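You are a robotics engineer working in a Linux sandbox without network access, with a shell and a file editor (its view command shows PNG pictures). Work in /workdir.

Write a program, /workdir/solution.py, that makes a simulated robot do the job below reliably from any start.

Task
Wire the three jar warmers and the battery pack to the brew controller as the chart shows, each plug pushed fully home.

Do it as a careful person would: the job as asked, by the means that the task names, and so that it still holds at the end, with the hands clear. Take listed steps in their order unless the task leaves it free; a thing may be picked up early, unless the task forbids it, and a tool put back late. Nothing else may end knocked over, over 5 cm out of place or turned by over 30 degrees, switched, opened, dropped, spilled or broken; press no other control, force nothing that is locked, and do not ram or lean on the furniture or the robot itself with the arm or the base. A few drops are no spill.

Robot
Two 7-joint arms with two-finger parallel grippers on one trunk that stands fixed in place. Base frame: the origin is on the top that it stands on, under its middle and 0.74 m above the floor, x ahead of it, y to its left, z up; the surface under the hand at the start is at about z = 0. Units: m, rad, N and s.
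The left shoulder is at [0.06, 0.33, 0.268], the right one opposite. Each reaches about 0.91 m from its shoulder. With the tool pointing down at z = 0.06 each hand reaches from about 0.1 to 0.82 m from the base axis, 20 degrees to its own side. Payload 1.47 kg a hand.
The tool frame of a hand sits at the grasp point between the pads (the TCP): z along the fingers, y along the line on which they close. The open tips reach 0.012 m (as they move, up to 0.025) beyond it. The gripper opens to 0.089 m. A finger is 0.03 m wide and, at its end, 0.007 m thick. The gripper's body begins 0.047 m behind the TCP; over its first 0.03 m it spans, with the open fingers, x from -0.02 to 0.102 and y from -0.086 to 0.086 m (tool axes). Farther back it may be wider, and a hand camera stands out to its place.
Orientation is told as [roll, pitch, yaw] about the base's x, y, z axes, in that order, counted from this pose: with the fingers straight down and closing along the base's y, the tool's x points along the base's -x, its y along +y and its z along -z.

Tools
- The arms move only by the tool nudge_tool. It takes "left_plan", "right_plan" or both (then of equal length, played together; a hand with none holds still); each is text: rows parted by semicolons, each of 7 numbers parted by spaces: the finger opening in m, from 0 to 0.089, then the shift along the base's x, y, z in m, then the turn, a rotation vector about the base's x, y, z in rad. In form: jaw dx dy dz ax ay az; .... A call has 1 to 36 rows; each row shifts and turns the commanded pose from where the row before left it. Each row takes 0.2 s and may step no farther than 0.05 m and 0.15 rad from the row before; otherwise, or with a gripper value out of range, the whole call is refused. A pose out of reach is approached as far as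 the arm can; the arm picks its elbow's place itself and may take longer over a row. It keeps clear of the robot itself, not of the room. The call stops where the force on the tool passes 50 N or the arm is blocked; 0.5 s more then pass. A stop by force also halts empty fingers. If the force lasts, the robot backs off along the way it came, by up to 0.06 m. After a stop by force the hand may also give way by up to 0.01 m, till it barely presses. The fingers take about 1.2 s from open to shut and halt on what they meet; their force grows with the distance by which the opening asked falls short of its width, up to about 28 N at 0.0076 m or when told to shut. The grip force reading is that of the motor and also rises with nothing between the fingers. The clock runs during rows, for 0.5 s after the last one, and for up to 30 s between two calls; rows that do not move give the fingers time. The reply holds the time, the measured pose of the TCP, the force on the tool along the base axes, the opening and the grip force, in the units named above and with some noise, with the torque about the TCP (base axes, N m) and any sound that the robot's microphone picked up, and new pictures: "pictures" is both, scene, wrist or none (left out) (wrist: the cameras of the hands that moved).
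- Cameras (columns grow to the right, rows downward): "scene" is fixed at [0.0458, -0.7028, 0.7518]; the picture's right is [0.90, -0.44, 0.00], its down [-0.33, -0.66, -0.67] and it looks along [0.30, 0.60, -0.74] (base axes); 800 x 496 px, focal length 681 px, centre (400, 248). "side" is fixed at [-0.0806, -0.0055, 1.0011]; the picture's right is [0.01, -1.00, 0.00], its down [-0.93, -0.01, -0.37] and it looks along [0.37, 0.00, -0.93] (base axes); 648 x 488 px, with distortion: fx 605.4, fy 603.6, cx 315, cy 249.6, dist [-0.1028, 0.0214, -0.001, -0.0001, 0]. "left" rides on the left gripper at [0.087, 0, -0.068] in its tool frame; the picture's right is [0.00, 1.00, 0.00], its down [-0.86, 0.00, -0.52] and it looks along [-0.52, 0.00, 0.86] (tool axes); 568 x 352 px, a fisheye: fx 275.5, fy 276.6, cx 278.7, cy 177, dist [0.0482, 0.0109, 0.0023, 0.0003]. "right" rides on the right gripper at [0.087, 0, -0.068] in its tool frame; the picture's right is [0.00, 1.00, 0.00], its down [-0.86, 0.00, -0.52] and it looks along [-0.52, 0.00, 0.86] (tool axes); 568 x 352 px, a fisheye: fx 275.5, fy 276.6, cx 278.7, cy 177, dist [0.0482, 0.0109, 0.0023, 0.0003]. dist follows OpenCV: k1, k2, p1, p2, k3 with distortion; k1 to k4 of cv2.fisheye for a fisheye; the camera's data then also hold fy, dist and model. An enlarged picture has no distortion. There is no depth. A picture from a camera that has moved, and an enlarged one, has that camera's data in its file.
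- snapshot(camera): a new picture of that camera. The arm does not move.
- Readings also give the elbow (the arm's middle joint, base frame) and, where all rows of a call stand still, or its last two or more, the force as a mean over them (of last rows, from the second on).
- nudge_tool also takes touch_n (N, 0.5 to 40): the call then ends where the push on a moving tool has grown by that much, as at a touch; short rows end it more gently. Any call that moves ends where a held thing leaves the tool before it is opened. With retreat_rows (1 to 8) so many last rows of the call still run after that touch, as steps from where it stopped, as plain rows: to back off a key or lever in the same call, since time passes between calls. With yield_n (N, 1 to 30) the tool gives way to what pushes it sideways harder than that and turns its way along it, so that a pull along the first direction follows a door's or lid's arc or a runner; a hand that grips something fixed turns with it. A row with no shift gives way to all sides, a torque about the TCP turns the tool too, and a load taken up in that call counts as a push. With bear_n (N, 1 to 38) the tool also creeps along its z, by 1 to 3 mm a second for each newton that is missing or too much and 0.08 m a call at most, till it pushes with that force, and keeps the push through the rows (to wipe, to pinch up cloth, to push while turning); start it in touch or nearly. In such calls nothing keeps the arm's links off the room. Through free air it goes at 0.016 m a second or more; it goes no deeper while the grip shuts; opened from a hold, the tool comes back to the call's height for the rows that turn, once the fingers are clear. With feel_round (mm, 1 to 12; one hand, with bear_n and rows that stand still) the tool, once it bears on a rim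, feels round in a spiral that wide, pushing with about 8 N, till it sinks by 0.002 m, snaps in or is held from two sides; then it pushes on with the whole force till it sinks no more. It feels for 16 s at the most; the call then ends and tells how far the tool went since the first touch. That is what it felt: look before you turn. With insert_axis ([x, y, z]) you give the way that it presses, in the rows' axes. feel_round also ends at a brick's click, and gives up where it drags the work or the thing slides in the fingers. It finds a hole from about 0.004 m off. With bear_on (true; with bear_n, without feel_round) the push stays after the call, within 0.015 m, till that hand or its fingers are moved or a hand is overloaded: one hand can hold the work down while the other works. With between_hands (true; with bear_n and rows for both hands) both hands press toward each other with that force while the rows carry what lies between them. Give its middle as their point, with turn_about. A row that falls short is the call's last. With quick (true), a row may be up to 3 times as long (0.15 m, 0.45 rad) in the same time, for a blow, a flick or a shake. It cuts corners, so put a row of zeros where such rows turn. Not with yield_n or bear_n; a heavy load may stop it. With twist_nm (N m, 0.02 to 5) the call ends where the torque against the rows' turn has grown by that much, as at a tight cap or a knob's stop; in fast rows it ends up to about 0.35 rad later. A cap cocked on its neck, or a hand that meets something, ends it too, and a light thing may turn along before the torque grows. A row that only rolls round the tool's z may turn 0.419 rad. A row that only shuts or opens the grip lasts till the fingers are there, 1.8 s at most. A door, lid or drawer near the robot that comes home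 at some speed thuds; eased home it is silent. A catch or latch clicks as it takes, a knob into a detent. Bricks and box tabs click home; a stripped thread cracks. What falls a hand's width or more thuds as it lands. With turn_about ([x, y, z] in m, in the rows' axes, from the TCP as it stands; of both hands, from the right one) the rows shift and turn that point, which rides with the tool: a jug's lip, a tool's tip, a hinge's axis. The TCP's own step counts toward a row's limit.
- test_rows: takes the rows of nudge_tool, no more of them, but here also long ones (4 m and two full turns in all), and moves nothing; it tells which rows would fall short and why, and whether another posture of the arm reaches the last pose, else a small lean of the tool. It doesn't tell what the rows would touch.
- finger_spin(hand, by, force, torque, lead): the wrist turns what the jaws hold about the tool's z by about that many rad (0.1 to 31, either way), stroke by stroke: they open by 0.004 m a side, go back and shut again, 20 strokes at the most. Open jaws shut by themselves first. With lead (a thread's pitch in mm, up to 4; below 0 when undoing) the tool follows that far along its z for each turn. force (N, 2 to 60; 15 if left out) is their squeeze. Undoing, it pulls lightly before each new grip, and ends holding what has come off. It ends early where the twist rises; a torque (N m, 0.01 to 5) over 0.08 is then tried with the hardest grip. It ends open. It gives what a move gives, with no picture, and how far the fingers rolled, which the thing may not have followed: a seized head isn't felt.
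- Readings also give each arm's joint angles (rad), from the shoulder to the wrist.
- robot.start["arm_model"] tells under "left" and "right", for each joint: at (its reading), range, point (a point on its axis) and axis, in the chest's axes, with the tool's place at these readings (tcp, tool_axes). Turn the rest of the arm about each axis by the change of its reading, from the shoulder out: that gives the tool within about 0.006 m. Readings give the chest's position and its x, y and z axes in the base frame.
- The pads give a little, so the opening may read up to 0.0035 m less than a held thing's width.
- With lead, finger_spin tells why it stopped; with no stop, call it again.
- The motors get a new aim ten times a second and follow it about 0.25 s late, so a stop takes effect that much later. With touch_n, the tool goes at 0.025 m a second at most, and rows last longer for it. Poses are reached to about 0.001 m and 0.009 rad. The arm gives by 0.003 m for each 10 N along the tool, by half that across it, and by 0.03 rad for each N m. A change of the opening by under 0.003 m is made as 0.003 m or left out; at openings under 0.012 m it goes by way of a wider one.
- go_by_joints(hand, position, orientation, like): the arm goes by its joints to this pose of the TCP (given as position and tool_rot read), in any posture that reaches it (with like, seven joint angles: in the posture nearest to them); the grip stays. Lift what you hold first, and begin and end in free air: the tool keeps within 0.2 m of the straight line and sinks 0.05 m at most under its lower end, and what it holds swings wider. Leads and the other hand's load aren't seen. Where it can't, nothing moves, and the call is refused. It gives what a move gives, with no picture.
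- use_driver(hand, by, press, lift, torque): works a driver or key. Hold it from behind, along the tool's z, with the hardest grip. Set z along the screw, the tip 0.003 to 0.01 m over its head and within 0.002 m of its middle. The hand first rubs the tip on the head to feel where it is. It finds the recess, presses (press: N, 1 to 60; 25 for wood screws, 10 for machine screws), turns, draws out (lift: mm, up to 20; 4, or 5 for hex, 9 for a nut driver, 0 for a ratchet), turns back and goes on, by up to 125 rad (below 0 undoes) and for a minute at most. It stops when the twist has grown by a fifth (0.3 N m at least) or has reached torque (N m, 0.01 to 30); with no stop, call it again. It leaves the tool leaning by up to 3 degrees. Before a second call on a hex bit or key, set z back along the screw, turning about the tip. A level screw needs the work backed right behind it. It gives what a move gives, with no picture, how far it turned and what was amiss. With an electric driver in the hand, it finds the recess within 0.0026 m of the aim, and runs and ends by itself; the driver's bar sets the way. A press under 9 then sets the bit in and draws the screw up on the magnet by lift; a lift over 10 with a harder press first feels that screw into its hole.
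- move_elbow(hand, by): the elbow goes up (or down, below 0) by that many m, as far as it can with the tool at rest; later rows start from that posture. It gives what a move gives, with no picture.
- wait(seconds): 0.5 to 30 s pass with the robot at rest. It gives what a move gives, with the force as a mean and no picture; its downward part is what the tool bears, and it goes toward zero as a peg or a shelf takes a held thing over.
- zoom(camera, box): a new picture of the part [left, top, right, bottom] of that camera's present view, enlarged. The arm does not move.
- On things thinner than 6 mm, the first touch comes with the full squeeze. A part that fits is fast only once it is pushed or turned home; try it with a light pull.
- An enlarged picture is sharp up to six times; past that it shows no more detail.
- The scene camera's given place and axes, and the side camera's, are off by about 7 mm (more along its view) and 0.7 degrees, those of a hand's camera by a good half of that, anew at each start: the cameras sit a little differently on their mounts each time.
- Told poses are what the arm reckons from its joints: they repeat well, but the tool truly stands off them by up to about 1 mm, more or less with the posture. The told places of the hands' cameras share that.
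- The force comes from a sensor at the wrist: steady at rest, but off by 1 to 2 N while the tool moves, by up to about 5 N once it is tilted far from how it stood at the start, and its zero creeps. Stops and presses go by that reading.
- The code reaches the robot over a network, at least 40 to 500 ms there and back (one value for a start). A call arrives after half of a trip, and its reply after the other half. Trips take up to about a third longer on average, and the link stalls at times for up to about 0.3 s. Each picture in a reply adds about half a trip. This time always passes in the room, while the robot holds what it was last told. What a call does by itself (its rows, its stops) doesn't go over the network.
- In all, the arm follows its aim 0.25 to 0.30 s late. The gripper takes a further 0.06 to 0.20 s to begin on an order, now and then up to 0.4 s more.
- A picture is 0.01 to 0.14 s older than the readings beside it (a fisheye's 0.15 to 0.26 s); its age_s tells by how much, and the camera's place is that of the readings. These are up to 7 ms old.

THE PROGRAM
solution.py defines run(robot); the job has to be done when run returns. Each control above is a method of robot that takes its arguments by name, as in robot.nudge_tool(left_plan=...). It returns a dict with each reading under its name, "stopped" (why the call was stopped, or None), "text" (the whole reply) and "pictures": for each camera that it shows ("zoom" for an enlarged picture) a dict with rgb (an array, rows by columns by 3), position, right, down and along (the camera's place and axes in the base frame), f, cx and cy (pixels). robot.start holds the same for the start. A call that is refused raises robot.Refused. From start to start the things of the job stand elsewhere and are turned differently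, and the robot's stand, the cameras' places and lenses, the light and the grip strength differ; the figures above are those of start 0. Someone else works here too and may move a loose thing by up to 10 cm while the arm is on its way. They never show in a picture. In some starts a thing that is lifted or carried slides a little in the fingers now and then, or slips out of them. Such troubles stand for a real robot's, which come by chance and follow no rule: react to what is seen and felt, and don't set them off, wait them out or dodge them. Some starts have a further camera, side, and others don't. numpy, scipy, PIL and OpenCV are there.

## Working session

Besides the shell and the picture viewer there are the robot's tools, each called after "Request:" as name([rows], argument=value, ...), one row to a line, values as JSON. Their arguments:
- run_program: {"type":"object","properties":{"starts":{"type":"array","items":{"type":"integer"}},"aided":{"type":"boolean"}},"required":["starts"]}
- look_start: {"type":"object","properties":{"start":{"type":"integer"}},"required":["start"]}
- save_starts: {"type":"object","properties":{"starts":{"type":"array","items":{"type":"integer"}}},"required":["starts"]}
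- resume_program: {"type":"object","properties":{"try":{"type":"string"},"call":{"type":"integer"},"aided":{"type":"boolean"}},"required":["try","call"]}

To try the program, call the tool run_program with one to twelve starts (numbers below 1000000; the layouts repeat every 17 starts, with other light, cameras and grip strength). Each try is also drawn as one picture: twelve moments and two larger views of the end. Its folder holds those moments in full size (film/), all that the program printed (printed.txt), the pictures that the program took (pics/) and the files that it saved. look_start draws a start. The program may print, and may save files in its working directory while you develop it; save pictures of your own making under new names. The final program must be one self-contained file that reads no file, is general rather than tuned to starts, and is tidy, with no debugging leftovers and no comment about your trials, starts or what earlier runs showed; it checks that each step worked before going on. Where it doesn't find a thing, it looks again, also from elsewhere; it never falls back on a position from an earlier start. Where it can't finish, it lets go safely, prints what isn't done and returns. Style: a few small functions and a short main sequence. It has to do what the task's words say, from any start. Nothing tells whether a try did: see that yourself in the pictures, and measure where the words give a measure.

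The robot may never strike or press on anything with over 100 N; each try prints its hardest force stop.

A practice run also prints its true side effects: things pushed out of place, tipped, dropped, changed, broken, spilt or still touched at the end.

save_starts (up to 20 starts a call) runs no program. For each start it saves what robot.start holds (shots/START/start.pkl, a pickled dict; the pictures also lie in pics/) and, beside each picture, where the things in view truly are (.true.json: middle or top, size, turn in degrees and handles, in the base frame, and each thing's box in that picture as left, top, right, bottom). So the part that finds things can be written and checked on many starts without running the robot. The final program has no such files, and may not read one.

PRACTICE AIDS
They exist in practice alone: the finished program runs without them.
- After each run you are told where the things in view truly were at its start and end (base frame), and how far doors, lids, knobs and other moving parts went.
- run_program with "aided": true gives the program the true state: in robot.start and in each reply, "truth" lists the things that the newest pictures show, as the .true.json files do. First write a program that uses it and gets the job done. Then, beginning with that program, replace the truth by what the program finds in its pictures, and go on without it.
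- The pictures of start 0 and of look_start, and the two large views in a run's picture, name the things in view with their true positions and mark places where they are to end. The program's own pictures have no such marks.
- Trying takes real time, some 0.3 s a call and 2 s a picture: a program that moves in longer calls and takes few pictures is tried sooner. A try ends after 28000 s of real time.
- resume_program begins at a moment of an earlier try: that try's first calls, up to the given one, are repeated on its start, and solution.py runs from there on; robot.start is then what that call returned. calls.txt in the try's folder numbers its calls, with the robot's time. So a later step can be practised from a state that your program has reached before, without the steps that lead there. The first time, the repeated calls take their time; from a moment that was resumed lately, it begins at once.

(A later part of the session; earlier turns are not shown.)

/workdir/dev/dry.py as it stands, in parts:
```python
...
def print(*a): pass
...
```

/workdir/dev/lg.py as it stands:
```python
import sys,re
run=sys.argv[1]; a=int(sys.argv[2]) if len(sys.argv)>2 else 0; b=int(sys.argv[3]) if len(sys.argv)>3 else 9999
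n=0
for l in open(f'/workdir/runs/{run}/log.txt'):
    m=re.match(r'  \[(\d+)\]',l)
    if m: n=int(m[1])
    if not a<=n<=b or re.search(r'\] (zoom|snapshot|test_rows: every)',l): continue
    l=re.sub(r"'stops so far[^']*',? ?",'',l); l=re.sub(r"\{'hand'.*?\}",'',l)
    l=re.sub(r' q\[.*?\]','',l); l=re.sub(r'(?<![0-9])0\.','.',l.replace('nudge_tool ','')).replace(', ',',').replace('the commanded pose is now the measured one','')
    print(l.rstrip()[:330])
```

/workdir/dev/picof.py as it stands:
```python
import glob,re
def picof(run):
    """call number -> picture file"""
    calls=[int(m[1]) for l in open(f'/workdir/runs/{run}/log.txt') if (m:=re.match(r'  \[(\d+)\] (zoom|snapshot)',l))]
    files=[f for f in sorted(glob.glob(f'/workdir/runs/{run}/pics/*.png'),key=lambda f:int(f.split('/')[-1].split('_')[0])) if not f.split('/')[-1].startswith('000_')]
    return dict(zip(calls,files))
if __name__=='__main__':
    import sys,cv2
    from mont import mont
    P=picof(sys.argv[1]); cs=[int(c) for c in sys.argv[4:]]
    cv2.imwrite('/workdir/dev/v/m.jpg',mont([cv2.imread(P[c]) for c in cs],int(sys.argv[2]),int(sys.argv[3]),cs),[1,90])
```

```bash
cd /workdir; cat > dev/pl.py <<'E'
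# one line per insertion attempt that was not plain
import sys,re,glob
def nums(s): return [float(x) for x in re.findall(r'-?\d+\.\d*(?:e-?\d+)?',s)]
for d in sorted(glob.glob(f'/workdir/runs/{sys.argv[1]}*')):
    out=[];cur=None;n=0
    for l in open(d+'/log.txt'):
        if l.startswith('GRIP hover'):
            if cur: out.append(cur+' MISS')
            m=re.match(r'GRIP hover (\w+) (\w+) call (\d+) width (\S+) truth (.*?) \(\'front',l)
            cur=f"{m[3]} {m[1][0]} {m[2][0]} {m[5].replace(' ','')}"
        elif l.startswith('  level'):
            v=nums(l); cur+=f" L({v[0]*1000:.0f},{v[1]*1000:.0f}){v[2]*1000:.1f}"
        elif l.startswith('  touched'):
            v=nums(l); cur+=f" T{v[2]*1000:.1f}"
        elif l.startswith('  felt'):
            v=nums(l); cur+=f" F({v[0]*1000:.1f},{v[1]*1000:.1f},{v[2]*1000:.1f}){'' if 'True' in l else 'x'}"
        elif l.startswith('  pushed'):
            v=nums(l); cur+=f" {v[2]*1000:.1f}/{v[5]:.0f}{'s' if 'True' in l else ''}"
        elif l.startswith('  eased'):
            cur+=" E%.2f"%float(l.split()[-1])
        elif l.startswith(('GRIP pressed','GRIP jammed')):
            m=re.search(r'truth (.*?) \(\'front',l); out.append(cur+(' OK ' if 'pressed' in l else ' JAM ')+m[1].replace(' ','')); cur=None
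        elif l.startswith('TROUBLE'):
            if cur: out.append(cur+' FAIL'); cur=None
            out.append(l.strip())
        elif l.startswith(('Not done','All seven','Nothing')): out.append(l.strip())
    print('==',d[-10:],sum(' OK ' in o for o in out),'ok')
    for o in out:
        if len(sys.argv)>2 and sys.argv[2] in o or len(sys.argv)<3 and ' OK ' not in o: print(re.sub(r'(?<![0-9])0\.','.',o)[:420])
E
python dev/pl.py 026
```

```text
== 026_start0 14 ok
All seven leads are plugged in.
== 26_start18 14 ok
All seven leads are plugged in.
== 26_start20 14 ok
482 r b ([1.4,-.5,-2.7],(10.0,8)) L(-21,-12)13.6 T9.3 9.4/4 9.1/11 8.1/14 8.0/22 7.9/26 7.7/28 7.7/30 E.30 JAM ([1.9,-.7,-2.8],(10.0,7))
499 r b ([2.1,.2,-2.5],(10.0,7)) L(-13,2)13.7 T9.2 9.3/4 9.2/11 7.7/14 7.6/18 7.3/25 7.3/28 7.3/28 7.1/30 E.40 JAM ([1.3,-.3,-3.2],(9.0,6))
517 r b ([1.8,.5,-2.5],(10.0,7)) L(-27,-12)13.7 T9.5 9.5/7 9.0/11 7.0/12 6.8/18 6.6/24 6.2/27 6.0/29 E.30 JAM ([2.0,-.5,-3.1],(10.0,5))
All seven leads are plugged in.
== 26_start22 14 ok
573 r r ([.6,.9,.3],(.0,0)) L(-27,2)9.8 T8.3 F(-4.8,-1.4,3.0) 2.9/6 2.8/12 2.8/17 2.7/21 2.5/28 2.4/29 2.3/28 2.3/30 E.40 JAM ([.5,.7,.4],(.0,4))
693 r w None L(-27,0)9.3 T8.5 F(1.9,-.2,4.7) 4.7/7 3.9/16 3.8/21 1.8/22 .6/27s E.70 JAM None
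All seven leads are plugged in.
== 26_start23 14 ok
176 l b ([25.9,118.0,-28.5],(91.0,0)) L(-27,-1)14.1 T14.2 F(-4.0,-.1,4.6) 4.6/5 4.5/11 4.4/14 4.4/17 4.0/21 3.6/24 3.6/26 3.5/29 3.5/29 3.4/30 E.20 JAM ([2.2,118.0,-5.9],(91.0,0))
All seven leads are plugged in.
== 26_start24 14 ok
463 l r ([1.1,-.2,-.4],(91.0,0)) L(-27,-0)11.1 T5.7 5.7/2 5.3/9 4.6/13 3.1/16 2.3/20 1.7/25 1.2/27s E1.00 JAM ([1.8,.1,-.5],(91.0,0))
TROUBLE the left hand fell short of its goal (stopped in row 15 (left hand): the arm was blocked; the commanded pose is now the measured one) 478
482 l r ([1.4,-.2,-.5],(90.0,0)) L(-26,-0)11.2 T6.5 6.5/7 5.5/10 4.8/13 3.8/18 2.9/22 2.4/26 1.9/29 E.60 JAM ([1.4,.0,.2],(91.0,0))
499 l r ([1.5,.2,-.7],(90.0,1)) L(-19,-13)9.6 T6.5 6.5/6 5.4/10 4.5/13 3.7/17 2.5/22 2.0/26 1.9/28 1.7/30 E.50 JAM ([1.7,.2,-.5],(91.0,0))
517 l r ([1.3,.7,-.3],(91.0,0)) L(-20,12)9.4 T6.4 6.4/6 5.3/9 4.2/14 3.8/17 2.4/23 2.2/26 1.9/28 1.9/31 E.80 JAM ([1.6,.2,-.1],(91.0,0))
535 l r ([1.8,-.2,-.6],(91.0,0)) L(-14,-1)9.2 T6.1 6.1/6 5.6/9 4.7/13 3.8/16 2.4/21 1.9/25 1.1/29 1.1/33 1.0/39 E1.20 JAM ([1.5,-.1,-.5],(91.0,1))
554 l r ([1.8,.0,-.3],(91.0,0)) L(-27,12)11.0 T6.4 6.4/6 5.1/10 4.5/13 3.5/18 2.5/21 2.1/26 1.8/31 1.5/34 1.3/36 E.90 JAM ([1.4,.3,-.5],(91.0,1))
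TROUBLE the left hand fell short of its goal (None) 665
TROUBLE the left hand fell short of its goal (None) 669
TROUBLE the left hand fell short of its goal (None) 673
TROUBLE the left hand fell short of its goal (None) 677
TROUBLE2 the lead has to be taken up anew 678
855 l w None L(-26,-1)8.3 T6.0 F(-7.0,.5,1.7) 1.7/5 1.6/12 1.5/18 1.4/21 .5/26 .4/27 .3/29 E.40 JAM None
TROUBLE the left hand fell short of its goal (None) 872
All seven leads are plugged in.
== 26_start26 14 ok
393 r b ([.0,-.9,-2.4],(-10.0,1)) L(-20,-13)12.9 T4.5 4.5/7 3.7/11 2.8/15 1.6/18 1.0/24 .5/26 -.8/26s E1.30 JAM ([-.7,-.5,-2.2],(-10.0,1))
TROUBLE2 no blue lead was found within reach 438
TROUBLE2 a lead lay close to the shoulder and was moved out 473
All seven leads are plugged in.
== 26_start28 14 ok
All seven leads are plugged in.
== 26_start31 2 ok
80 r r ([1.1,-.5,.2],(-100.0,0)) L(-27,0)8.6 T8.9 F(-5.1,-2.3,1.6) 1.6/7 1.5/15 1.3/20 1.3/24 1.2/30 E.30 JAM ([1.3,.2,1.0],(-97.0,6))
196 l w None L(-27,-0)10.9 T9.5 F(-2.7,2.5,4.8)x 4.7/15 4.6/19 4.3/21 4.3/24 4.2/27 4.1/28 4.1/30 E-.10 JAM None
214 l w None L(-21,-11)10.6 T7.7 7.8/5 7.2/8 6.7/10 6.3/14 4.5/15 3.6/17 3.5/21 3.5/24 3.4/26 3.3/30 E.10 JAM None
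234 l w None L(-21,14)11.2 T9.7 F(-1.7,1.4,6.1) 6.1/4 6.1/10 6.0/12 5.9/15 4.4/18 4.4/20 4.3/24 4.2/27 4.1/28 4.1/30 E.20 JAM None
255 l w None L(-15,1)10.8 T8.1 8.1/5 8.0/7 7.7/10 6.6/12 5.8/14 4.1/16 4.1/19 4.0/23 4.0/27 3.9/29 3.7/32 3.6/36 E.20 JAM None
277 l w None L(-28,13)10.9 T9.0 F(-1.9,2.2,5.2)x 5.2/11 5.2/14 4.7/17 4.7/20 4.4/26 4.3/27 4.2/31 4.0/33 4.0/35 E.20 JAM None
297 l w None L(-28,-12)10.7 T8.1 8.1/4 7.6/8 7.6/10 6.4/14 5.0/14 4.9/17 4.3/20 4.3/24 4.2/27 4.0/31 3.9/32 3.8/36 E-.10 JAM None
319 l w None L(-27,0)10.5 T8.2 F(-3.6,4.4,3.9) 3.9/4 3.8/10 3.8/12 3.7/16 3.6/21 3.5/22 3.4/25 3.2/30 3.0/32 3.0/33 2.9/35 2.8/36 E.60 JAM None
TROUBLE a plug would not go home 339
== 26_start33 14 ok
208 l b ([26.9,119.1,-28.3],(91.0,0)) L(-27,0)14.6 T14.7 F(2.8,1.7,6.8) 6.8/4 6.7/9 6.7/13 6.1/15 5.6/18 5.1/22 4.6/25 4.3/26 3.9/27 3.8/29 3.3/29 E.20 JAM ([-2.6,118.0,-6.0],(91.0,0))
637 r r ([1.2,.2,1.5],(-1.0,0)) L(-14,1)8.9 T7.6 F(-6.5,2.0,1.3) 1.3/5 1.1/13 1.1/18 .9/20 .8/28 .7/29 E.50 JAM ([1.0,.1,1.8],(-1.0,7))
755 r w None L(-27,0)9.1 T9.1 F(1.0,1.6,5.8) 5.7/7 4.8/15 4.7/22 2.1/21 2.1/28 1.7/31 E.20 JAM None
All seven leads are plugged in.
== 26_start36 14 ok
295 l b ([-.8,-1.0,-.7],(.0,4)) L(-27,0)12.7 T7.9 7.9/5 7.8/8 5.8/7 5.6/13 5.5/15 4.7/18 4.7/23 4.6/26 4.6/26 4.5/30 E.10 JAM ([-.9,-.5,-.5],(.0,3))
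315 l b ([-1.2,-.3,-.4],(.0,4)) L(-13,1)12.7 T8.2 8.2/5 7.9/8 5.9/8 5.5/12 5.5/16 4.9/19 4.9/23 4.8/26 4.8/28 4.7/28 4.7/30 E-.10 JAM ([-1.0,-.8,.5],(.0,3))
336 l b ([-1.3,-.5,-.1],(-1.0,4)) L(-27,14)12.7 T7.8 7.8/4 7.7/7 5.4/10 5.3/12 5.3/15 4.9/18 4.9/22 4.8/27 4.8/28 4.7/29 E.20 JAM ([-.6,-.7,.2],(.0,3))
752 r w None L(-26,0)8.7 T8.6 F(-.0,1.7,2.7) 2.6/11 2.6/17 1.8/22 1.6/30 E.50 JAM None
All seven leads are plugged in.
== 26_start38 14 ok
TROUBLE the left hand fell short of its goal (None) 367
TROUBLE the left hand fell short of its goal (None) 371
570 l r ([2.1,.4,.6],(91.0,0)) L(-26,-0)10.2 T10.7 F(-2.2,-.5,.9) .8/5 .7/13 .6/16 -.2/20 -1.9/22s E.80 JAM ([1.4,-.2,1.0],(91.0,2))
586 l r ([1.8,-.3,1.3],(91.0,1)) L(-22,-14)7.9 T4.0 4.1/4 3.3/10 2.4/13 1.6/16 1.2/19 .5/23 .2/26 .1/30 E.90 JAM ([1.9,-.0,1.6],(91.0,0))
TROUBLE the left hand fell short of its goal (stopped in row 15 (left hand): the force on the tool passed its limit at 58 N (the readings are from after the stop); the commanded pose is now the measured one) 602
606 l r ([2.4,-.3,1.4],(91.0,0)) L(-26,-1)9.5 T8.4 F(-2.7,1.0,.6)x .5/8 .5/14 .2/18 -.5/22 -1.0/26 -1.2/28 -1.3/30 E.60 JAM ([2.0,-.1,1.6],(92.0,4))
624 l r ([2.3,-.0,1.2],(89.0,1)) L(-22,-12)7.9 T4.1 4.0/4 3.5/9 2.4/13 1.1/17 .6/21 .3/24 -.1/26 -.2/28 -.3/29 E1.40 JAM ([2.2,-.6,1.5],(90.0,2))
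643 l r ([1.9,-.1,1.3],(90.0,2)) L(-21,13)7.6 T3.8 3.7/6 3.4/9 2.2/13 1.1/16 .6/21 .2/24 -.1/26 -.2/28 -.4/29 E1.20 JAM ([2.4,-.5,.7],(90.0,2))
662 l r ([2.6,.4,.7],(90.0,2)) L(-14,-0)7.6 T4.3 4.2/6 3.2/10 2.2/13 1.0/16 .6/20 .3/24 -.1/28 -.2/32 -.2/34 -.3/36 E1.00 JAM ([2.3,-.3,.9],(91.0,2))
682 l r ([2.0,.1,1.1],(90.0,2)) L(-28,12)9.6 T4.9 4.9/5 3.5/8 2.7/11 1.7/14 .5/18 -.0/22 -.5/25 -1.3/29s E1.30 JAM ([2.2,-.2,1.4],(91.0,3))
700 l r ([2.2,.4,1.1],(90.0,2)) L(-28,-14)10.8 T4.2 4.2/5 3.7/8 2.8/11 1.4/13 .9/16 .2/21 -.1/25 -.2/30 -.5/34 -.6/35 E2.40 JAM ([2.2,-.3,.8],(91.0,2))
720 l r ([2.3,-.5,1.3],(91.0,2)) L(-27,-0)9.4 T3.8 3.7/5 3.0/9 2.0/13 1.1/14 .4/19 .1/22 -.5/26 -.9/33s E1.40 JAM ([2.2,-.2,1.1],(91.0,2))
TROUBLE a plug would not go home 735
760 l r ([1.9,-.3,.7],(90.0,0)) L(-28,-0)9.3 T5.5 5.3/5 4.1/9 3.5/12 2.1/15 1.6/20 .6/25 .6/28 .5/30 E1.20 JAM ([1.8,-.2,-.1],(90.0,1))
778 l r ([3.0,-.1,.4],(91.0,1)) L(-20,-13)8.4 T4.7 4.7/5 4.2/9 3.1/13 2.3/15 1.4/21 .9/26 .9/28 .7/30 E1.10 JAM ([2.0,-.3,.8],(90.0,1))
796 l r ([2.6,-.5,.1],(91.0,2)) L(-19,13)8.5 T4.8 4.7/6 4.0/10 2.2/14 1.7/18 1.2/22 .8/26 .7/32 E.80 JAM ([2.0,-.2,1.0],(91.0,1))
813 l r ([2.7,-.3,.7],(90.0,1)) L(-14,0)8.3 T4.7 4.6/6 3.6/10 3.1/12 1.9/17 1.4/22 .5/26 -.0/31 -.2/34s E1.80 JAM ([1.8,-.2,1.0],(91.0,1))
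831 l r ([2.5,-.5,.5],(90.0,1)) L(-27,13)9.4 T4.4 4.3/6 3.8/10 2.3/13 1.8/18 .5/24 .4/27 .2/32 .1/37 E1.10 JAM ([1.8,-.2,.4],(91.0,1))
849 l r ([2.0,.1,.5],(91.0,1)) L(-27,-14)10.1 T4.4 4.3/6 3.4/10 2.4/14 1.5/18 .9/20 -.1/26s E1.30 JAM ([2.3,-.4,.3],(90.0,1))
865 l r ([2.3,.2,.6],(91.0,1)) L(-27,0)9.5 T4.4 4.3/6 3.5/11 2.7/14 1.5/19 .9/21 .1/27s E1.10 JAM ([2.1,-.1,.4],(90.0,1))
TROUBLE a plug would not go home 878
903 l r ([2.5,-.1,-.1],(91.0,2)) L(-27,-0)9.0 T4.9 4.9/6 4.1/9 3.3/12 2.0/15 1.5/20 -.5/21s -.6/23s E.80 JAM ([1.7,-.2,.4],(90.0,2))
920 l r ([1.6,-.6,.4],(91.0,1)) L(-20,-13)8.4 T4.4 4.4/6 3.9/10 2.1/12 1.6/19 .7/21 .2/27 .3/28 .3/30 E.90 JAM ([1.5,-.3,.3],(91.0,1))
938 l r ([1.7,-.6,1.0],(91.0,1)) L(-21,13)8.3 T4.5 4.5/6 3.7/10 2.2/12 1.8/18 .6/22 .5/27 .4/28 .4/30 E1.10 JAM ([1.7,-.1,.1],(91.0,1))
956 l r ([2.4,.0,.5],(91.0,2)) L(-13,-0)8.0 T4.4 4.3/6 3.5/10 2.2/13 1.4/19 .1/23 -.0/27 -.1/32 -.2/37 E1.40 JAM ([1.7,.1,.4],(90.0,1))
974 l r ([2.0,-.3,.6],(91.0,2)) L(-27,13)9.0 T3.9 3.9/6 3.2/10 1.9/13 1.5/18 .8/22 .4/26 .3/34 .4/34 .2/38 E1.40 JAM ([1.6,-.4,1.0],(91.0,1))
All seven leads are plugged in.
```

```bash
cd /workdir; ls runs/026_start38 runs/026_start38/film; cat dev/pics.py dev/top.py; python dev/pl.py 026 ' w ' | grep -v JAM; python dev/pl.py 026_start38 OK | tail -8
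```

```text
runs/026_start38:
calls.txt
film
film.png
log.txt
pics
printed.txt
solution.py
survey.pkl

runs/026_start38/film:
00_0s.png
01_55s.png
02_156s.png
03_261s.png
04_404s.png
05_635s.png
06_901s.png
07_1116s.png
08_1364s.png
09_1598s.png
10_2169s.png
11_2412s.png
# python dev/pics.py cols height RUN:call ...
import sys,re,glob,cv2,numpy as np
cols,H=int(sys.argv[1]),int(sys.argv[2]); ims=[]
for a in sys.argv[3:]:
    run,n=a.split(':'); d=f'/workdir/runs/{run}'
    calls=[int(m[1]) for l in open(d+'/log.txt') if (m:=re.match(r'  \[(\d+)\] (zoom|snapshot)',l))]
    files=sorted((f for f in glob.glob(d+'/pics/*') if f.endswith(('.png','.jpg')) and not f.split('/')[-1].startswith('000')),key=lambda f:int(f.split('/')[-1].split('_')[0]))
    k=max(i for i,c in enumerate(calls) if c<=int(n)); im=cv2.imread(files[k]); im=cv2.resize(im,(im.shape[1]*H//im.shape[0],H),interpolation=cv2.INTER_AREA)
    cv2.putText(im,f'{run[-2:]}:{calls[k]}',(4,18),0,0.6,(0,255,255),2); ims.append(im)
rows=[np.hstack(ims[i:i+cols]) for i in range(0,len(ims),cols)]; W=max(r.shape[1] for r in rows)
cv2.imwrite('/workdir/dev/v/m.jpg',np.vstack([np.pad(r,((0,0),(0,W-r.shape[1]),(0,0))) for r in rows]))
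# python dev/top.py RUN:call ...   top-down maps from the find_lead looks before that call
import sys,re,json,pickle
from off import *
from picof import picof
ims=[]
for a in sys.argv[1:]:
    run,n=a.split(':'); P=picof(run); S=pickle.load(open(f'/workdir/runs/{run}/survey.pkl','rb'))
    picks=[int(m[1]) for l in open(f'/workdir/runs/{run}/log.txt') if (m:=re.match(r'WIRE.* call (\d+)',l)) and int(m[1])<=int(n)]
    cs=[c for c in P if c<picks[-1]][-3:-1]
    for k,c in enumerate(cs):
        d=json.load(open(P[c][:-4]+'.json')); d['rgb']=cv2.imread(P[c])[...,::-1]
        v=View(d,S['mounts'][k],S['gains'][k]); o=S['devices'][0][0]
        p=Patch(o+[0.07,-0.02,0],0,0.2,0.4,0.000625); im=np.uint8(np.clip(v.sample(p.points),0,255))[...,::-1].copy()
        cv2.putText(im,f'{run[-2:]}:{c}',(4,18),0,0.6,(0,255,255),2); ims.append(im)
cv2.imwrite('/workdir/dev/v/m.jpg',np.vstack([np.hstack(ims[i:i+2]) for i in range(0,len(ims),2)]))
== 026_start0 14 ok
658 l w None L(-27,0)9.0 T7.1 F(.4,1.0,4.8)x 4.8/10 3.5/15 -.1/13s -.1/17s -.2/21s -.2/22s E.10 OK None
679 r w None L(-27,-0)7.4 T7.4 F(5.8,-1.0,-1.8) -1.9/8s -2.1/19s -2.3/22s E.10 OK None
== 26_start18 14 ok
655 l w None L(-27,-0)7.2 T4.7 F(-1.3,.6,1.3) 1.3/5 1.2/11 1.2/14 1.1/18 -2.4/15s -2.4/18s -2.4/22s -2.4/23s E.10 OK None
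678 r w None L(-27,-0)7.6 T5.2 F(-.8,-.1,3.6)x 3.4/19 2.8/24 -.8/17s -1.7/21s -1.8/25s E.10 OK None
== 26_start20 14 ok
712 l w None L(-28,1)8.0 T7.7 F(-2.4,1.1,-1.6) -1.7/5s -1.7/13s -1.8/17s -1.8/21s -1.9/23s E.10 OK None
732 r w None L(-26,-0)11.5 T5.8 5.7/7 4.4/12 3.0/16 -.4/10s -1.2/19s -1.3/26s E.30 OK None
== 26_start22 14 ok
672 l w None L(-28,1)8.9 T8.9 F(2.5,-.1,4.7)x 4.7/14 4.5/20 3.3/19 -.5/16s -.5/19s -.6/23s E.20 OK None
709 r w None L(-20,-13)9.1 T7.0 F(1.5,.3,4.6)x 4.4/17 4.4/24 4.0/27 .7/19s -.0/23s E.00 OK None
== 26_start23 14 ok
676 l w None L(-28,-0)8.7 T6.8 F(-5.2,1.8,1.8) 1.8/5 1.7/14 .1/13 -1.2/17s -1.4/20s -1.4/22s E.10 OK None
697 r w None L(-27,0)8.4 T8.3 F(-.8,.5,2.8) 2.7/8 2.5/18 -1.4/12s -1.4/18s -1.5/25s E.10 OK None
== 26_start24 14 ok
877 l w None L(-27,-1)8.4 T8.0 F(-3.5,-.6,3.1) 3.1/5 3.0/13 2.9/16 2.9/21 2.8/28 1.7/24 -2.0/19s -2.0/24s E.10 OK None
900 r w None L(-27,-0)7.5 T5.7 F(1.4,-2.3,1.6) 1.6/8 1.3/18 -1.7/15s -1.7/23s E.10 OK None
== 26_start26 14 ok
735 l w None L(-28,0)8.0 T7.5 F(-4.4,.7,1.7) 1.7/5 1.6/12 1.6/16 1.4/19 -2.1/17s -2.1/22s E.10 OK None
756 r w None L(-26,-0)7.5 T3.6 3.6/4 2.0/12 -.4/9s -1.5/14s -1.6/21s -1.7/24s E.30 OK None
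== 26_start28 14 ok
663 l w None L(-28,-0)5.5 T3.7 F(1.2,.9,1.6)x 1.6/10 1.6/14 1.1/19 1.0/23 .5/24 .4/26 .2/27 .1/29 -3.5/23s E.10 OK None
687 r w None L(-27,-0)7.3 T4.9 F(.2,-.9,2.9)x 2.5/14 -1.6/10s -1.9/15s -2.0/22s -2.1/24s E.20 OK None
== 26_start31 2 ok
== 26_start33 14 ok
733 l w None L(-27,1)10.3 T10.2 F(1.7,1.3,5.6) 5.6/5 5.6/9 5.6/16 4.5/18 .7/15s .7/19s .7/24s E.10 OK None
772 r w None L(-20,-12)9.4 T7.1 F(1.5,.2,5.2) 5.1/7 4.2/15 4.1/21 .2/17s .1/22s .1/25s E.10 OK None
== 26_start36 14 ok
728 l w None L(-26,0)7.5 T7.4 F(1.2,1.9,1.6) 1.6/5 1.6/10 1.5/14 1.5/16 -2.2/14s -2.2/18s -2.2/20s -2.2/22s -2.3/24s E.20 OK None
767 r w None L(-19,-11)8.6 T7.6 F(.1,2.1,-.6) -.6/7s -.6/17s -.7/23s E.10 OK None
== 26_start38 14 ok
1092 l w None L(-27,0)7.2 T6.6 F(-2.9,.5,-2.3) -2.4/5s -2.4/13s -2.4/16s -2.5/22s -2.5/23s E.10 OK None
1112 r w None L(-27,0)8.4 T8.1 F(-.2,-.0,-1.0) -1.0/9s -1.1/21s -1.1/24s E.10 OK None
376 l b ([.6,-.4,-1.0],(90.0,1)) L(-27,-0)35.1 T19.4 16.9/0 14.2/0 11.4/0 9.9/0 7.7/3 5.4/2 4.0/5 3.2/7 .6/8 -1.4/8s -1.5/12s -1.5/16s -1.6/19s -1.6/22s -1.6/24s E.20 OK ([.8,-.1,-.9],(91.0,1))
405 r b ([-.9,.2,-1.6],(-10.0,1)) L(-20,-13)12.9 T4.7 4.6/8 3.4/12 2.4/12 -.4/12s -.9/20s -1.2/23s E.10 OK ([-1.0,.2,-1.2],(-10.0,1))
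477 r b ([-2.1,.3,-2.4],(-89.0,2)) L(-27,0)13.1 T13.0 F(2.8,.0,-1.4) -1.4/6s -1.5/15s -1.5/19s -1.5/22s -1.6/24s E.10 OK ([-1.4,-.2,-1.7],(-90.0,0))
497 l b ([2.6,-.8,-2.2],(1.0,0)) L(-13,-0)13.5 T13.5 F(-2.6,1.7,-.5) -.6/6s -.7/14s -.7/18s -.8/22s -.8/21s -.8/22s E.10 OK ([3.0,-.6,-1.6],(1.0,1))
993 l r ([2.3,.3,.6],(91.0,1)) L(-27,-14)9.8 T3.8 3.8/6 3.5/10 2.5/13 1.2/18 .4/20 -.5/23s E.50 OK ([1.8,-.2,.6],(91.0,1))
1013 r r ([-1.0,-.2,.3],(-9.0,2)) L(-20,14)8.7 T8.8 F(2.1,.4,3.7)x 3.7/12 3.6/17 3.0/21 -1.1/17s -1.1/20s -1.2/26s E.10 OK ([-1.0,-.0,.3],(-7.0,1))
1092 l w None L(-27,0)7.2 T6.6 F(-2.9,.5,-2.3) -2.4/5s -2.4/13s -2.4/16s -2.5/22s -2.5/23s E.10 OK None
1112 r w None L(-27,0)8.4 T8.1 F(-.2,-.0,-1.0) -1.0/9s -1.1/21s -1.1/24s E.10 OK None
```

View /workdir/runs/026_start24/film.png

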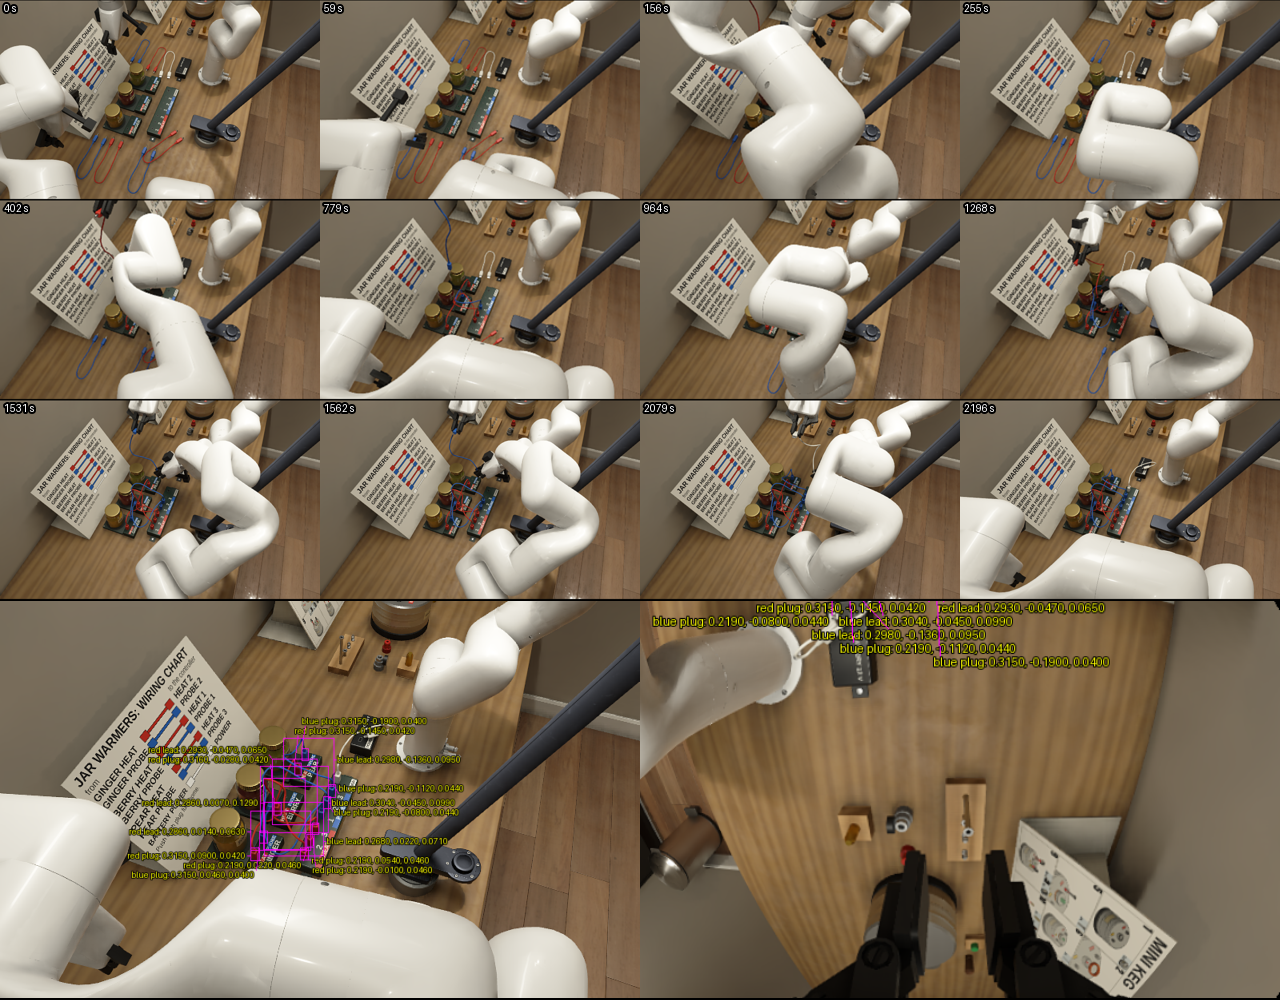

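```bash
cd /workdir; python - <<'E'
import cv2,numpy as np,glob
ims=[]
for s in (38,26,20,22,23,24,33,18,28,36,0):
    f=sorted(glob.glob(f'runs/026_start{s}/film/*.png'))[-1]; im=cv2.imread(f)
    h,w=im.shape[:2]
    im=cv2.resize(im,(w*500//h,500)); im=cv2.resize(im[60:420,180:620],(400,327))
    cv2.putText(im,str(s),(4,18),0,0.6,(0,255,255),2); ims.append(im)
ims.append(ims[0]*0)
cv2.imwrite('dev/v/m.jpg',np.vstack([np.hstack(ims[i:i+4]) for i in (0,4,8)]))
print(h,w)
E
```

```text
400 640
```

View /workdir/dev/v/m.jpg

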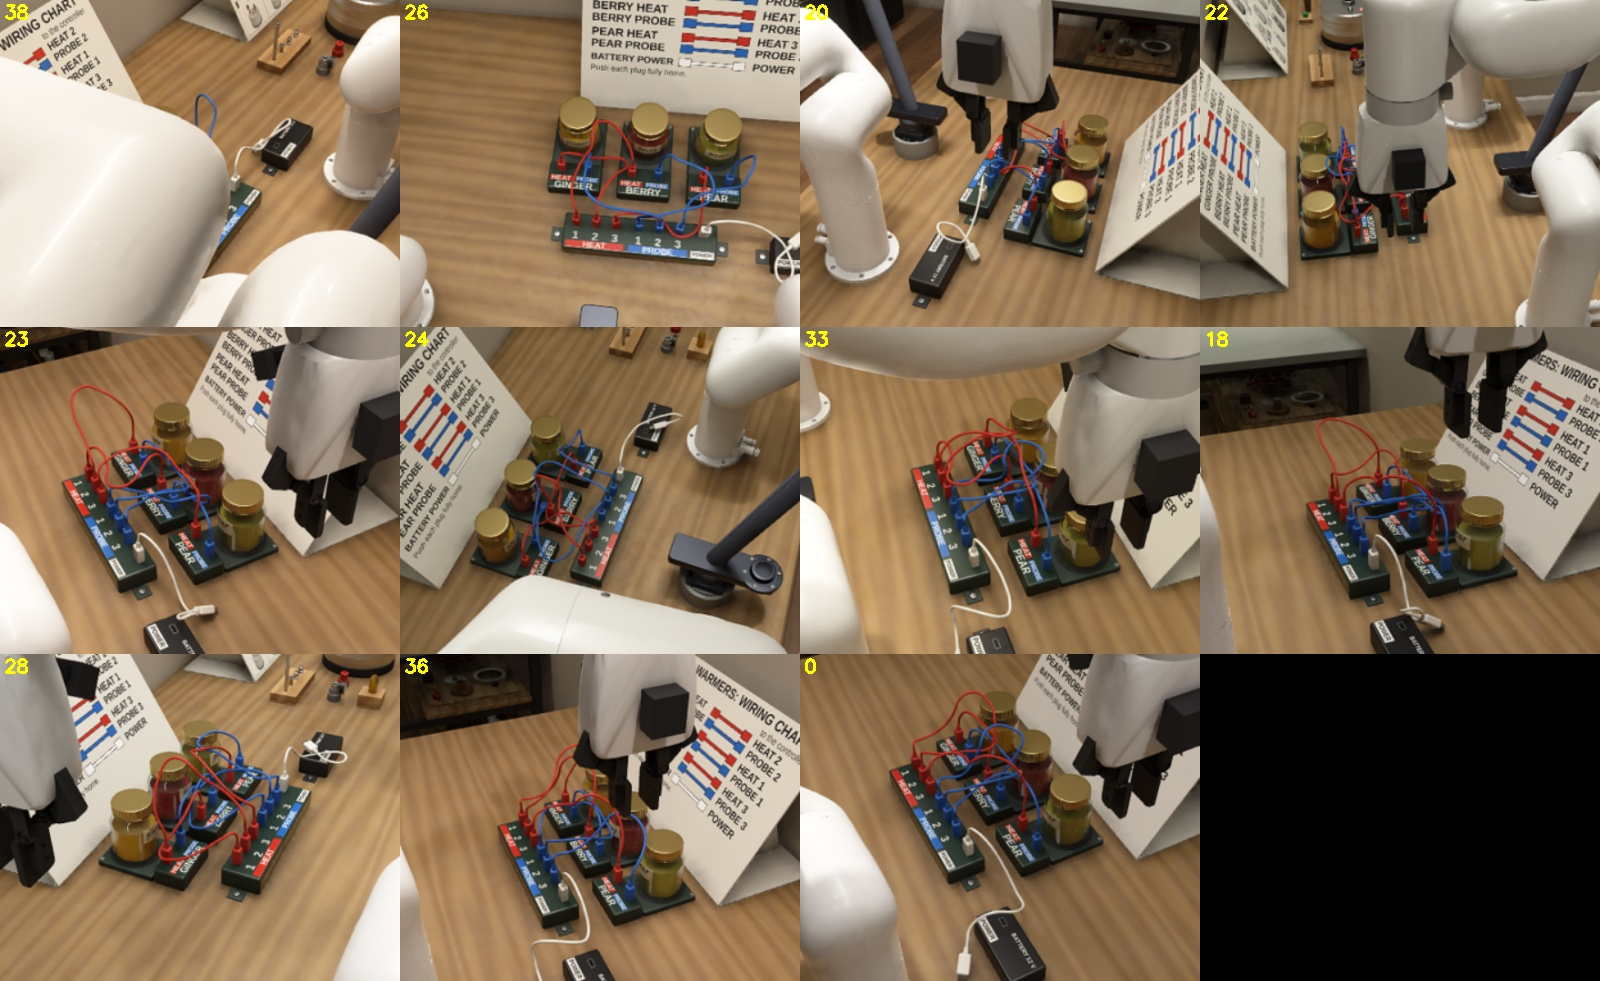

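```bash
cd /workdir; grep -c "pop" runs/026*/log.txt; grep -h -o "heard: [^']*" runs/026*/log.txt | sort | uniq -c; python dev/lg.py 026_start0 676 700; python dev/lg.py 026_start23 705 720
```

```text
runs/026_start0/log.txt:1
runs/026_start18/log.txt:1
runs/026_start20/log.txt:1
runs/026_start22/log.txt:2
runs/026_start23/log.txt:1
runs/026_start24/log.txt:3
runs/026_start26/log.txt:2
runs/026_start28/log.txt:1
runs/026_start31/log.txt:0
runs/026_start33/log.txt:1
runs/026_start36/log.txt:1
runs/026_start38/log.txt:8
     19 heard: pop
      3 heard: pop, thud
    166 heard: snap
      1 heard: thud, thud
  [676] t=1769.4 R p[.2505,-.273,.1889] r[-.004,-.538,-2.971] f[-2.5,-1.8,.1] w.0173/27.5
  [677] t=1773.0 R p[.243,-.2875,.1733] r[-.002,-.728,3.142] f[-3.2,-2.3,-.1] w.0173/28.0
  [678] t=1776.0 R p[.2426,-.2874,.0883] r[-.002,-.731,3.14] f[-3.3,-2.7,-.2] w.0173/28.1
GRIP hover right white call 679 width .0173 truth None ('front-socket',[-.4,-.2,20.7])
  [680] t=1780.5 R p[.2431,-.2873,.075] r[.0,-.731,3.131] f[-3.1,-2.7,.1] w.0168/27.6 {'touch_n': 7} ["stopped in row 14 (right hand): the force on the tool changed by as much as was asked; the commanded pose now lies on the row's line,as far along as the tool got"]
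  level [-.0269 -.0001  .0074] [.2 .  .3]
  [681] t=1781.6 R p[.2429,-.2873,.0785] r[-.002,-.731,3.131] f[-3.2,-2.5,-.4] w.0168/27.8
  [682] t=1784.2 R p[.2698,-.2874,.0777] r[-.002,-.732,3.14] f[-3.2,-2.5,-.4] w.0168/27.9
  [683] t=1786.3 R p[.2697,-.2874,.075] r[.0,-.735,3.14] f[-3.3,-2.5,.3] w.0168/27.3 {'touch_n': 7} ["stopped in row 6 (right hand): the force on the tool changed by as much as was asked; the commanded pose now lies on the row's line,as far along as the tool got"]
  touched [-.0003 -.0002  .0074] [.  .2 .5]
  [684] t=1795.9 R p[.2758,-.2882,.0658] r[-.007,-.81,-3.133] f[-3.7,-2.5,.4] w.0168/28.0 {'bear_n': 15,'feel_round': 5,'insert_axis': [0,0,-1]} ['the right tool went since the first touch: [.0062,-.001,-.0093]','heard: snap','stopped in row 5 (right hand): it sank and bears again,or is held from two sides; ']
  felt [ .0058 -.001  -.0018] [-.4  .2  .6] True
  [685] t=1797.2 R p[.276,-.2882,.0657] r[-.005,-.815,-3.133] f[-5.1,-2.7,7.7] w.0168/27.7
  pushed [ .006  -.001  -.0019] [-1.8  .   7.9] True
  [686] t=1798.6 R p[.2761,-.2881,.0655] r[-.003,-.819,-3.135] f[-6.0,-4.4,18.6] w.0168/28.3
  pushed [ .0061 -.0009 -.0021] [-2.7 -1.7 18.8] True
  [687] t=1799.9 R p[.276,-.2883,.0653] r[-.009,-.817,-3.133] f[-6.1,-2.1,22.2] w.0168/27.8
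  pushed [ .006  -.0011 -.0023] [-2.8  .6 22.4] True
  [688] t=1801.2 R p[.2757,-.2882,.0654] r[-.007,-.808,-3.133] f[-4.4,-2.5,1.0] w.0168/27.9 {'touch_n': 40}
  eased [ .0057 -.001  -.0022] [-1.1  .2  1.2] .10000000000000286
GRIP pressed right white call 689 width .0168 truth None ('front-socket',[3.2,-1.0,-1.1])
  [690] t=1803.2 R p[.276,-.2883,.0655] r[-.007,-.808,-3.133] f[-3.1,-2.6,.2] w.0228/.0
  [691] t=1805.4 R p[.2761,-.2881,.1149] r[-.009,-.808,-3.133] f[-3.3,-2.5,-2.0] w.0228/.2
  [692] t=1808.5 R p[.2564,-.2883,.2599] r[-.007,-.81,-3.133] f[-3.4,-2.6,-.5] w.0228/.0  ['heard: pop,thud']
  [693] t=1816.3 R p[.3292,-.3997,.3603] r[.0,-.003,-1.574] f[-.8,-.1,-.1] w.0228/.0
  [694] t=1817.5 go_by_joints L p[.3303,.4003,.3603] r[.004,.0,1.571] f[1.5,-.6,.6] w.0228/.0
  [695] t=1818.9 go_by_joints R p[.3301,-.4003,.3603] r[.0,-.003,-1.574] f[-1.0,-.2,-.1] w.0228/.0
All seven leads are plugged in.
  [705] t=1562.9 R p[.272,-.2377,.0651] r[.005,-.783,-3.121] f[-1.4,-.2,9.4] w.0168/27.2  ['heard: snap']
  pushed [-.0006  .0003 -.0014] [-1.2  .4 11.9] True
  [706] t=1563.9 R p[.2719,-.2378,.0651] r[.003,-.782,-3.119] f[-.7,-.8,15.3] w.0168/27.7
  pushed [-.0007  .0002 -.0014] [-.5 -.2 17.8] True
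  [707] t=1564.9 R p[.272,-.2378,.065] r[.003,-.784,-3.119] f[-2.2,-.9,22.9] w.0168/27.5
  pushed [-.0006  .0002 -.0015] [-2.  -.3 25.4] True
  [708] t=1565.8 R p[.2717,-.2377,.0651] r[.007,-.777,-3.121] f[-.1,-.6,-1.7] w.0168/27.9 {'touch_n': 40}
  eased [-.0009  .0003 -.0014] [.1 .  .8] .10000000000000286
GRIP pressed right white call 709 width .0168 truth None ('front-socket',[-2.4,-.1,-.7])
  [710] t=1567.4 R p[.2718,-.2377,.0652] r[.007,-.777,-3.122] f[.3,-.7,-2.1] w.0227/.1
  [711] t=1569.2 R p[.2715,-.2378,.1152] r[.007,-.775,-3.121] f[.1,-.4,-4.0] w.0227/.2
  [712] t=1572.0 R p[.2516,-.2375,.2595] r[.007,-.777,-3.122] f[.2,-.6,-2.7] w.0227/.2  ['heard: pop']
  [713] t=1579.4 R p[.3306,-.4006,.3601] r[.004,-.004,-1.569] f[.9,-.3,-.6] w.0227/.1
  [714] t=1580.2 go_by_joints L p[.3299,.4,.3597] r[.0,.0,1.569] f[.7,.4,.4] w.0227/.0
  [715] t=1581.1 go_by_joints R p[.3296,-.4003,.36] r[.002,-.004,-1.571] f[.5,.1,-.5] w.0227/.3
All seven leads are plugged in.
```

```bash
cd /workdir; python dev/pics.py 4 380 026_start0:658 026_start0:679 026_start0:689 026_start23:697 026_start23:709 026_start18:678 026_start20:732 026_start36:767; python dev/lg.py 026_start0 615 676 | cut -c1-220
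```

```text
  [615] t=1567.8 L p[.2697,.0422,.3423] r[.002,-.419,-.606] f[1.4,-.6,.4] w.0883/.0
  [617] t=1571.8 L p[.2585,-.0151,.3423] r[-.005,-.421,.206] f[1.1,-.2,.5] w.0883/.0
  [619] t=1575.3 R p[.3828,.0165,.5773] r[.004,.52,-2.843] f[.3,1.2,-.9] w.0168/27.5
  [620] t=1581.3 R p[.3828,.0166,.5774] r[.004,.52,-2.843] f[.5,1.3,-1.1] w.0168/28.0
  [621] t=1582.5 L p[.2589,-.0141,.3422] r[-.005,-.42,.204] f[1.3,-.1,.6] w.0883/.1
  [623] t=1586.4 L p[.2696,.0405,.3418] r[.004,-.421,-.606] f[1.3,-.2,.7] w.0883/.0
CATCH left white call 624 fit .84 front [.3219 .005  .2354] way [ .0257  .0437 -.9987] truth None
ANGLES [ .0542 -.7615  .1195]
  [625] t=1592.7 L p[.2687,-.0033,.268] r[.056,-.761,.117] f[1.5,-.5,.5] w.0449/.0
  [626] t=1594.9 L p[.3087,.0024,.2676] r[.056,-.759,.126] f[1.3,-.3,.7] w.0449/.0
  [627] t=1596.8 L p[.3084,.0022,.2677] r[.056,-.759,.126] f[1.3,-.3,.6] w.0173/28.0
GRIP caught left white call 628 width .0173 truth None
  [629] t=1603.7 L p[.3154,-.0008,.2824] r[.003,-.731,-.003] f[1.3,-.3,.4] w.0173/28.1 R p[.3314,.0345,.5959] r[-.005,1.046,-1.574] f[-2.0,.0,-2.7] w.0173/28.0 {'touch_n': 12}
  [630] t=1608.7 L p[.2995,.0769,.3262] r[-.007,-.265,.002] f[1.4,-.7,.1] w.0173/27.7 R p[.2935,-.0396,.5452] r[-.002,.627,-.791] f[-2.8,-1.6,-1.3] w.0173/27.8 {'touch_n': 12}
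  [631] t=1614.7 L p[.287,.107,.4197] r[.003,.199,-.002] f[1.7,-.6,.2] w.0173/27.6 R p[.2682,-.1077,.4446] r[.003,.2,.0] f[-1.6,-1.0,-.3] w.0173/28.1 {'touch_n': 12}
  [632] t=1620.6 L p[.2986,.0444,.515] r[.001,.629,.784] f[1.5,-.4,.1] w.0173/27.8 R p[.2696,-.077,.3397] r[.001,-.265,.004] f[-.3,.5,-.2] w.0173/28.5 {'touch_n': 12}
  [633] t=1625.7 L p[.3283,-.0404,.5647] r[.002,1.051,1.583] f[1.4,-.1,-.3] w.0173/28.0 R p[.2845,.0004,.2839] r[.0,-.733,-.002] f[.9,1.8,-.2] w.0173/28.6 {'touch_n': 12}
  [634] t=1627.5 R p[.2845,.0005,.284] r[.0,-.731,-.002] f[.8,1.8,-.3] w.0541/.2
  [635] t=1630.1 R p[.2442,.0004,.3289] r[.0,-.731,.0] f[1.0,1.8,-.2] w.0541/.0
  [636] t=1635.3 L p[.3305,-.0381,.6385] r[.0,1.051,1.571] f[1.8,-.4,.0] w.0173/28.0
  [637] t=1639.0 R p[.2698,-.0414,.3423] r[-.007,-.419,.604] f[.0,1.2,-.4] w.0888/.0
  [639] t=1643.0 R p[.2586,.015,.3424] r[.007,-.419,-.199] f[.5,1.1,.2] w.0888/.1
  [641] t=1646.7 L p[.3298,-.0384,.5671] r[.0,1.051,1.573] f[1.5,-.5,-.1] w.0168/28.3
  [642] t=1652.7 L p[.33,-.0383,.5673] r[.0,1.051,1.573] f[1.5,-.4,.0] w.0168/27.9
  [643] t=1653.8 R p[.2586,.015,.3421] r[-.003,-.417,-.203] f[.1,1.0,.2] w.0888/.1
  [645] t=1657.8 R p[.2693,-.042,.3422] r[.0,-.422,.597] f[.0,.9,-.5] w.0888/.1
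CATCH right white call 646 fit .96 front [ .3679 -.0126  .253 ] way [ .3123 -.0371 -.9493] truth None
ANGLES [ .3212 -.9725 -.9635]
  [647] t=1668.5 R p[.326,.0297,.2801] r[.318,-.97,-.96] f[.9,1.4,.9] w.0453/.2
  [648] t=1670.6 R p[.3488,-.0027,.28] r[.316,-.968,-.958] f[1.1,1.6,.6] w.0453/.0
  [649] t=1672.5 R p[.3488,-.0025,.2802] r[.316,-.97,-.958] f[1.1,1.4,.6] w.0173/28.0
GRIP caught right white call 650 width .0173 truth None
  [651] t=1678.5 L p[.3295,-.0406,.565] r[.0,1.051,1.573] f[1.5,-.4,-.3] w.0168/27.6 R p[.3178,-.0,.2828] r[.004,-.737,.004] f[.9,1.6,-.3] w.0173/27.7 {'touch_n': 12}
  [652] t=1683.6 L p[.298,.0445,.5147] r[.007,.625,.789] f[1.3,.2,.4] w.0173/27.9 R p[.2983,-.076,.3237] r[-.002,-.264,-.002] f[.0,.6,-.1] w.0173/27.6 {'touch_n': 12}
  [653] t=1689.3 L p[.2869,.1067,.4191] r[.0,.199,-.003] f[1.7,-.7,.3] w.0173/27.8 R p[.2859,-.1083,.4195] r[-.004,.201,-.002] f[-1.2,-.7,-.3] w.0173/27.6 {'touch_n': 12}
  [654] t=1695.0 L p[.2977,.0766,.3253] r[-.004,-.269,.0] f[1.2,-.2,.5] w.0173/27.7 R p[.2963,-.0436,.5145] r[.003,.63,-.787] f[-2.2,-1.3,-1.3] w.0173/27.8 {'touch_n': 12}
  [655] t=1700.1 L p[.3179,-.0006,.2823] r[-.002,-.723,.007] f[1.7,-.6,.5] w.0173/27.2 R p[.3303,.04,.5648] r[-.002,1.051,-1.571] f[-1.7,-.2,-2.2] w.0173/27.8 {'touch_n': 12}
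  [656] t=1704.0 L p[.228,-.1521,.2418] r[.005,-.731,-.01] f[1.8,-.5,.3] w.0173/28.1 R p[.3187,-.154,.4754] r[-.005,1.045,-1.574] f[-1.8,.2,-2.0] w.0173/28.5
  [657] t=1707.9 L p[.2286,-.1524,.0865] r[.005,-.731,-.012] f[1.8,-.3,.5] w.0173/27.9 R p[.3191,-.153,.3203] r[.003,1.054,-1.567] f[-1.8,.0,-2.1] w.0173/27.6
GRIP hover left white call 658 width .0173 truth None ('front-socket',[.2,-.2,21.1])
  [659] t=1712.3 L p[.2286,-.1521,.0744] r[-.004,-.733,-.005] f[1.2,-.2,1.2] w.0173/27.2 {'touch_n': 7} ["stopped in row 14 (left hand): the force on the tool changed by as much as was asked; the commanded pose now lies 
  level [-.0268  .0001  .009 ] [-.6  .1  .7]
  [660] t=1713.5 L p[.2287,-.1523,.0773] r[-.005,-.733,-.003] f[1.8,-.2,-.1] w.0173/27.8
  [661] t=1716.0 L p[.2553,-.1522,.0774] r[.0,-.724,.001] f[1.7,-.6,.0] w.0173/28.2
  [662] t=1718.5 L p[.256,-.1527,.0725] r[-.001,-.736,-.002] f[2.0,-.5,.4] w.0173/27.7 {'touch_n': 7} ["stopped in row 8 (left hand): the force on the tool changed by as much as was asked; the commanded pose now lies on 
  touched [ .0006 -.0005  .0071] [ .2 -.2 -.1]
  [663] t=1736.1 L p[.2558,-.1512,.0702] r[-.031,-.747,.012] f[6.9,-9.2,4.5] w.0168/28.6 {'bear_n': 15,'feel_round': 5,'insert_axis': [0,0,-1]} ['the left tool went since the first touch: [.0002,.0013,-.0019]']
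  felt [.0004 .001  .0048] [ 5.1 -8.9  4. ] False
  [664] t=1737.5 L p[.2558,-.1516,.0702] r[-.021,-.747,.007] f[4.2,-3.7,10.8] w.0168/28.3
  pushed [.0004 .0006 .0048] [ 2.4 -3.4 10.3] False
  [665] t=1738.8 L p[.2559,-.1519,.0689] r[-.012,-.749,.004] f[2.3,1.2,15.8] w.0168/27.8
  pushed [.0005 .0003 .0035] [ .5  1.5 15.3] False
  [666] t=1740.2 L p[.256,-.152,.0653] r[-.014,-.745,.004] f[2.7,-1.4,13.3] w.0168/27.9  ['heard: snap']
  pushed [ .0006  .0002 -.0001] [ .9 -1.1 12.8] True
  [667] t=1741.6 L p[.2559,-.1522,.0653] r[-.009,-.747,.002] f[2.4,1.9,17.1] w.0168/27.7
  pushed [ .0005 -.     -.0001] [ .6  2.2 16.6] True
  [668] t=1742.9 L p[.2558,-.1522,.0652] r[-.009,-.749,.001] f[1.8,2.2,21.3] w.0168/27.3
  pushed [ .0004 -.     -.0002] [ .   2.5 20.8] True
  [669] t=1744.4 L p[.2559,-.1521,.0652] r[-.01,-.749,.001] f[1.6,1.4,22.6] w.0168/27.9
  pushed [ .0005  .0001 -.0002] [-.2  1.7 22.1] True
  [670] t=1745.7 L p[.256,-.1517,.0653] r[-.025,-.744,.007] f[7.5,-9.5,5.2] w.0168/27.3 {'touch_n': 40}
  eased [ .0006  .0005 -.0001] [ 5.7 -9.2  4.7] .10000000000000286
GRIP pressed left white call 671 width .0168 truth None ('front-socket',[1.0,-.2,.1])
  [672] t=1748.1 L p[.2559,-.1516,.0652] r[-.023,-.746,.005] f[1.6,-.7,.6] w.0228/.0
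  [673] t=1750.3 L p[.2532,-.1462,.1101] r[-.004,-.733,-.009] f[1.6,-.7,.1] w.0228/.1
  [674] t=1753.5 L p[.1929,-.1466,.2608] r[-.004,-.733,-.009] f[1.7,-.4,.3] w.0228/.0
  [675] t=1761.3 L p[.3303,.4005,.3593] r[.004,.0,1.571] f[1.5,-.4,.5] w.0228/.1
  [676] t=1769.4 R p[.2505,-.273,.1889] r[-.004,-.538,-2.971] f[-2.5,-1.8,.1] w.0173/27.5
```

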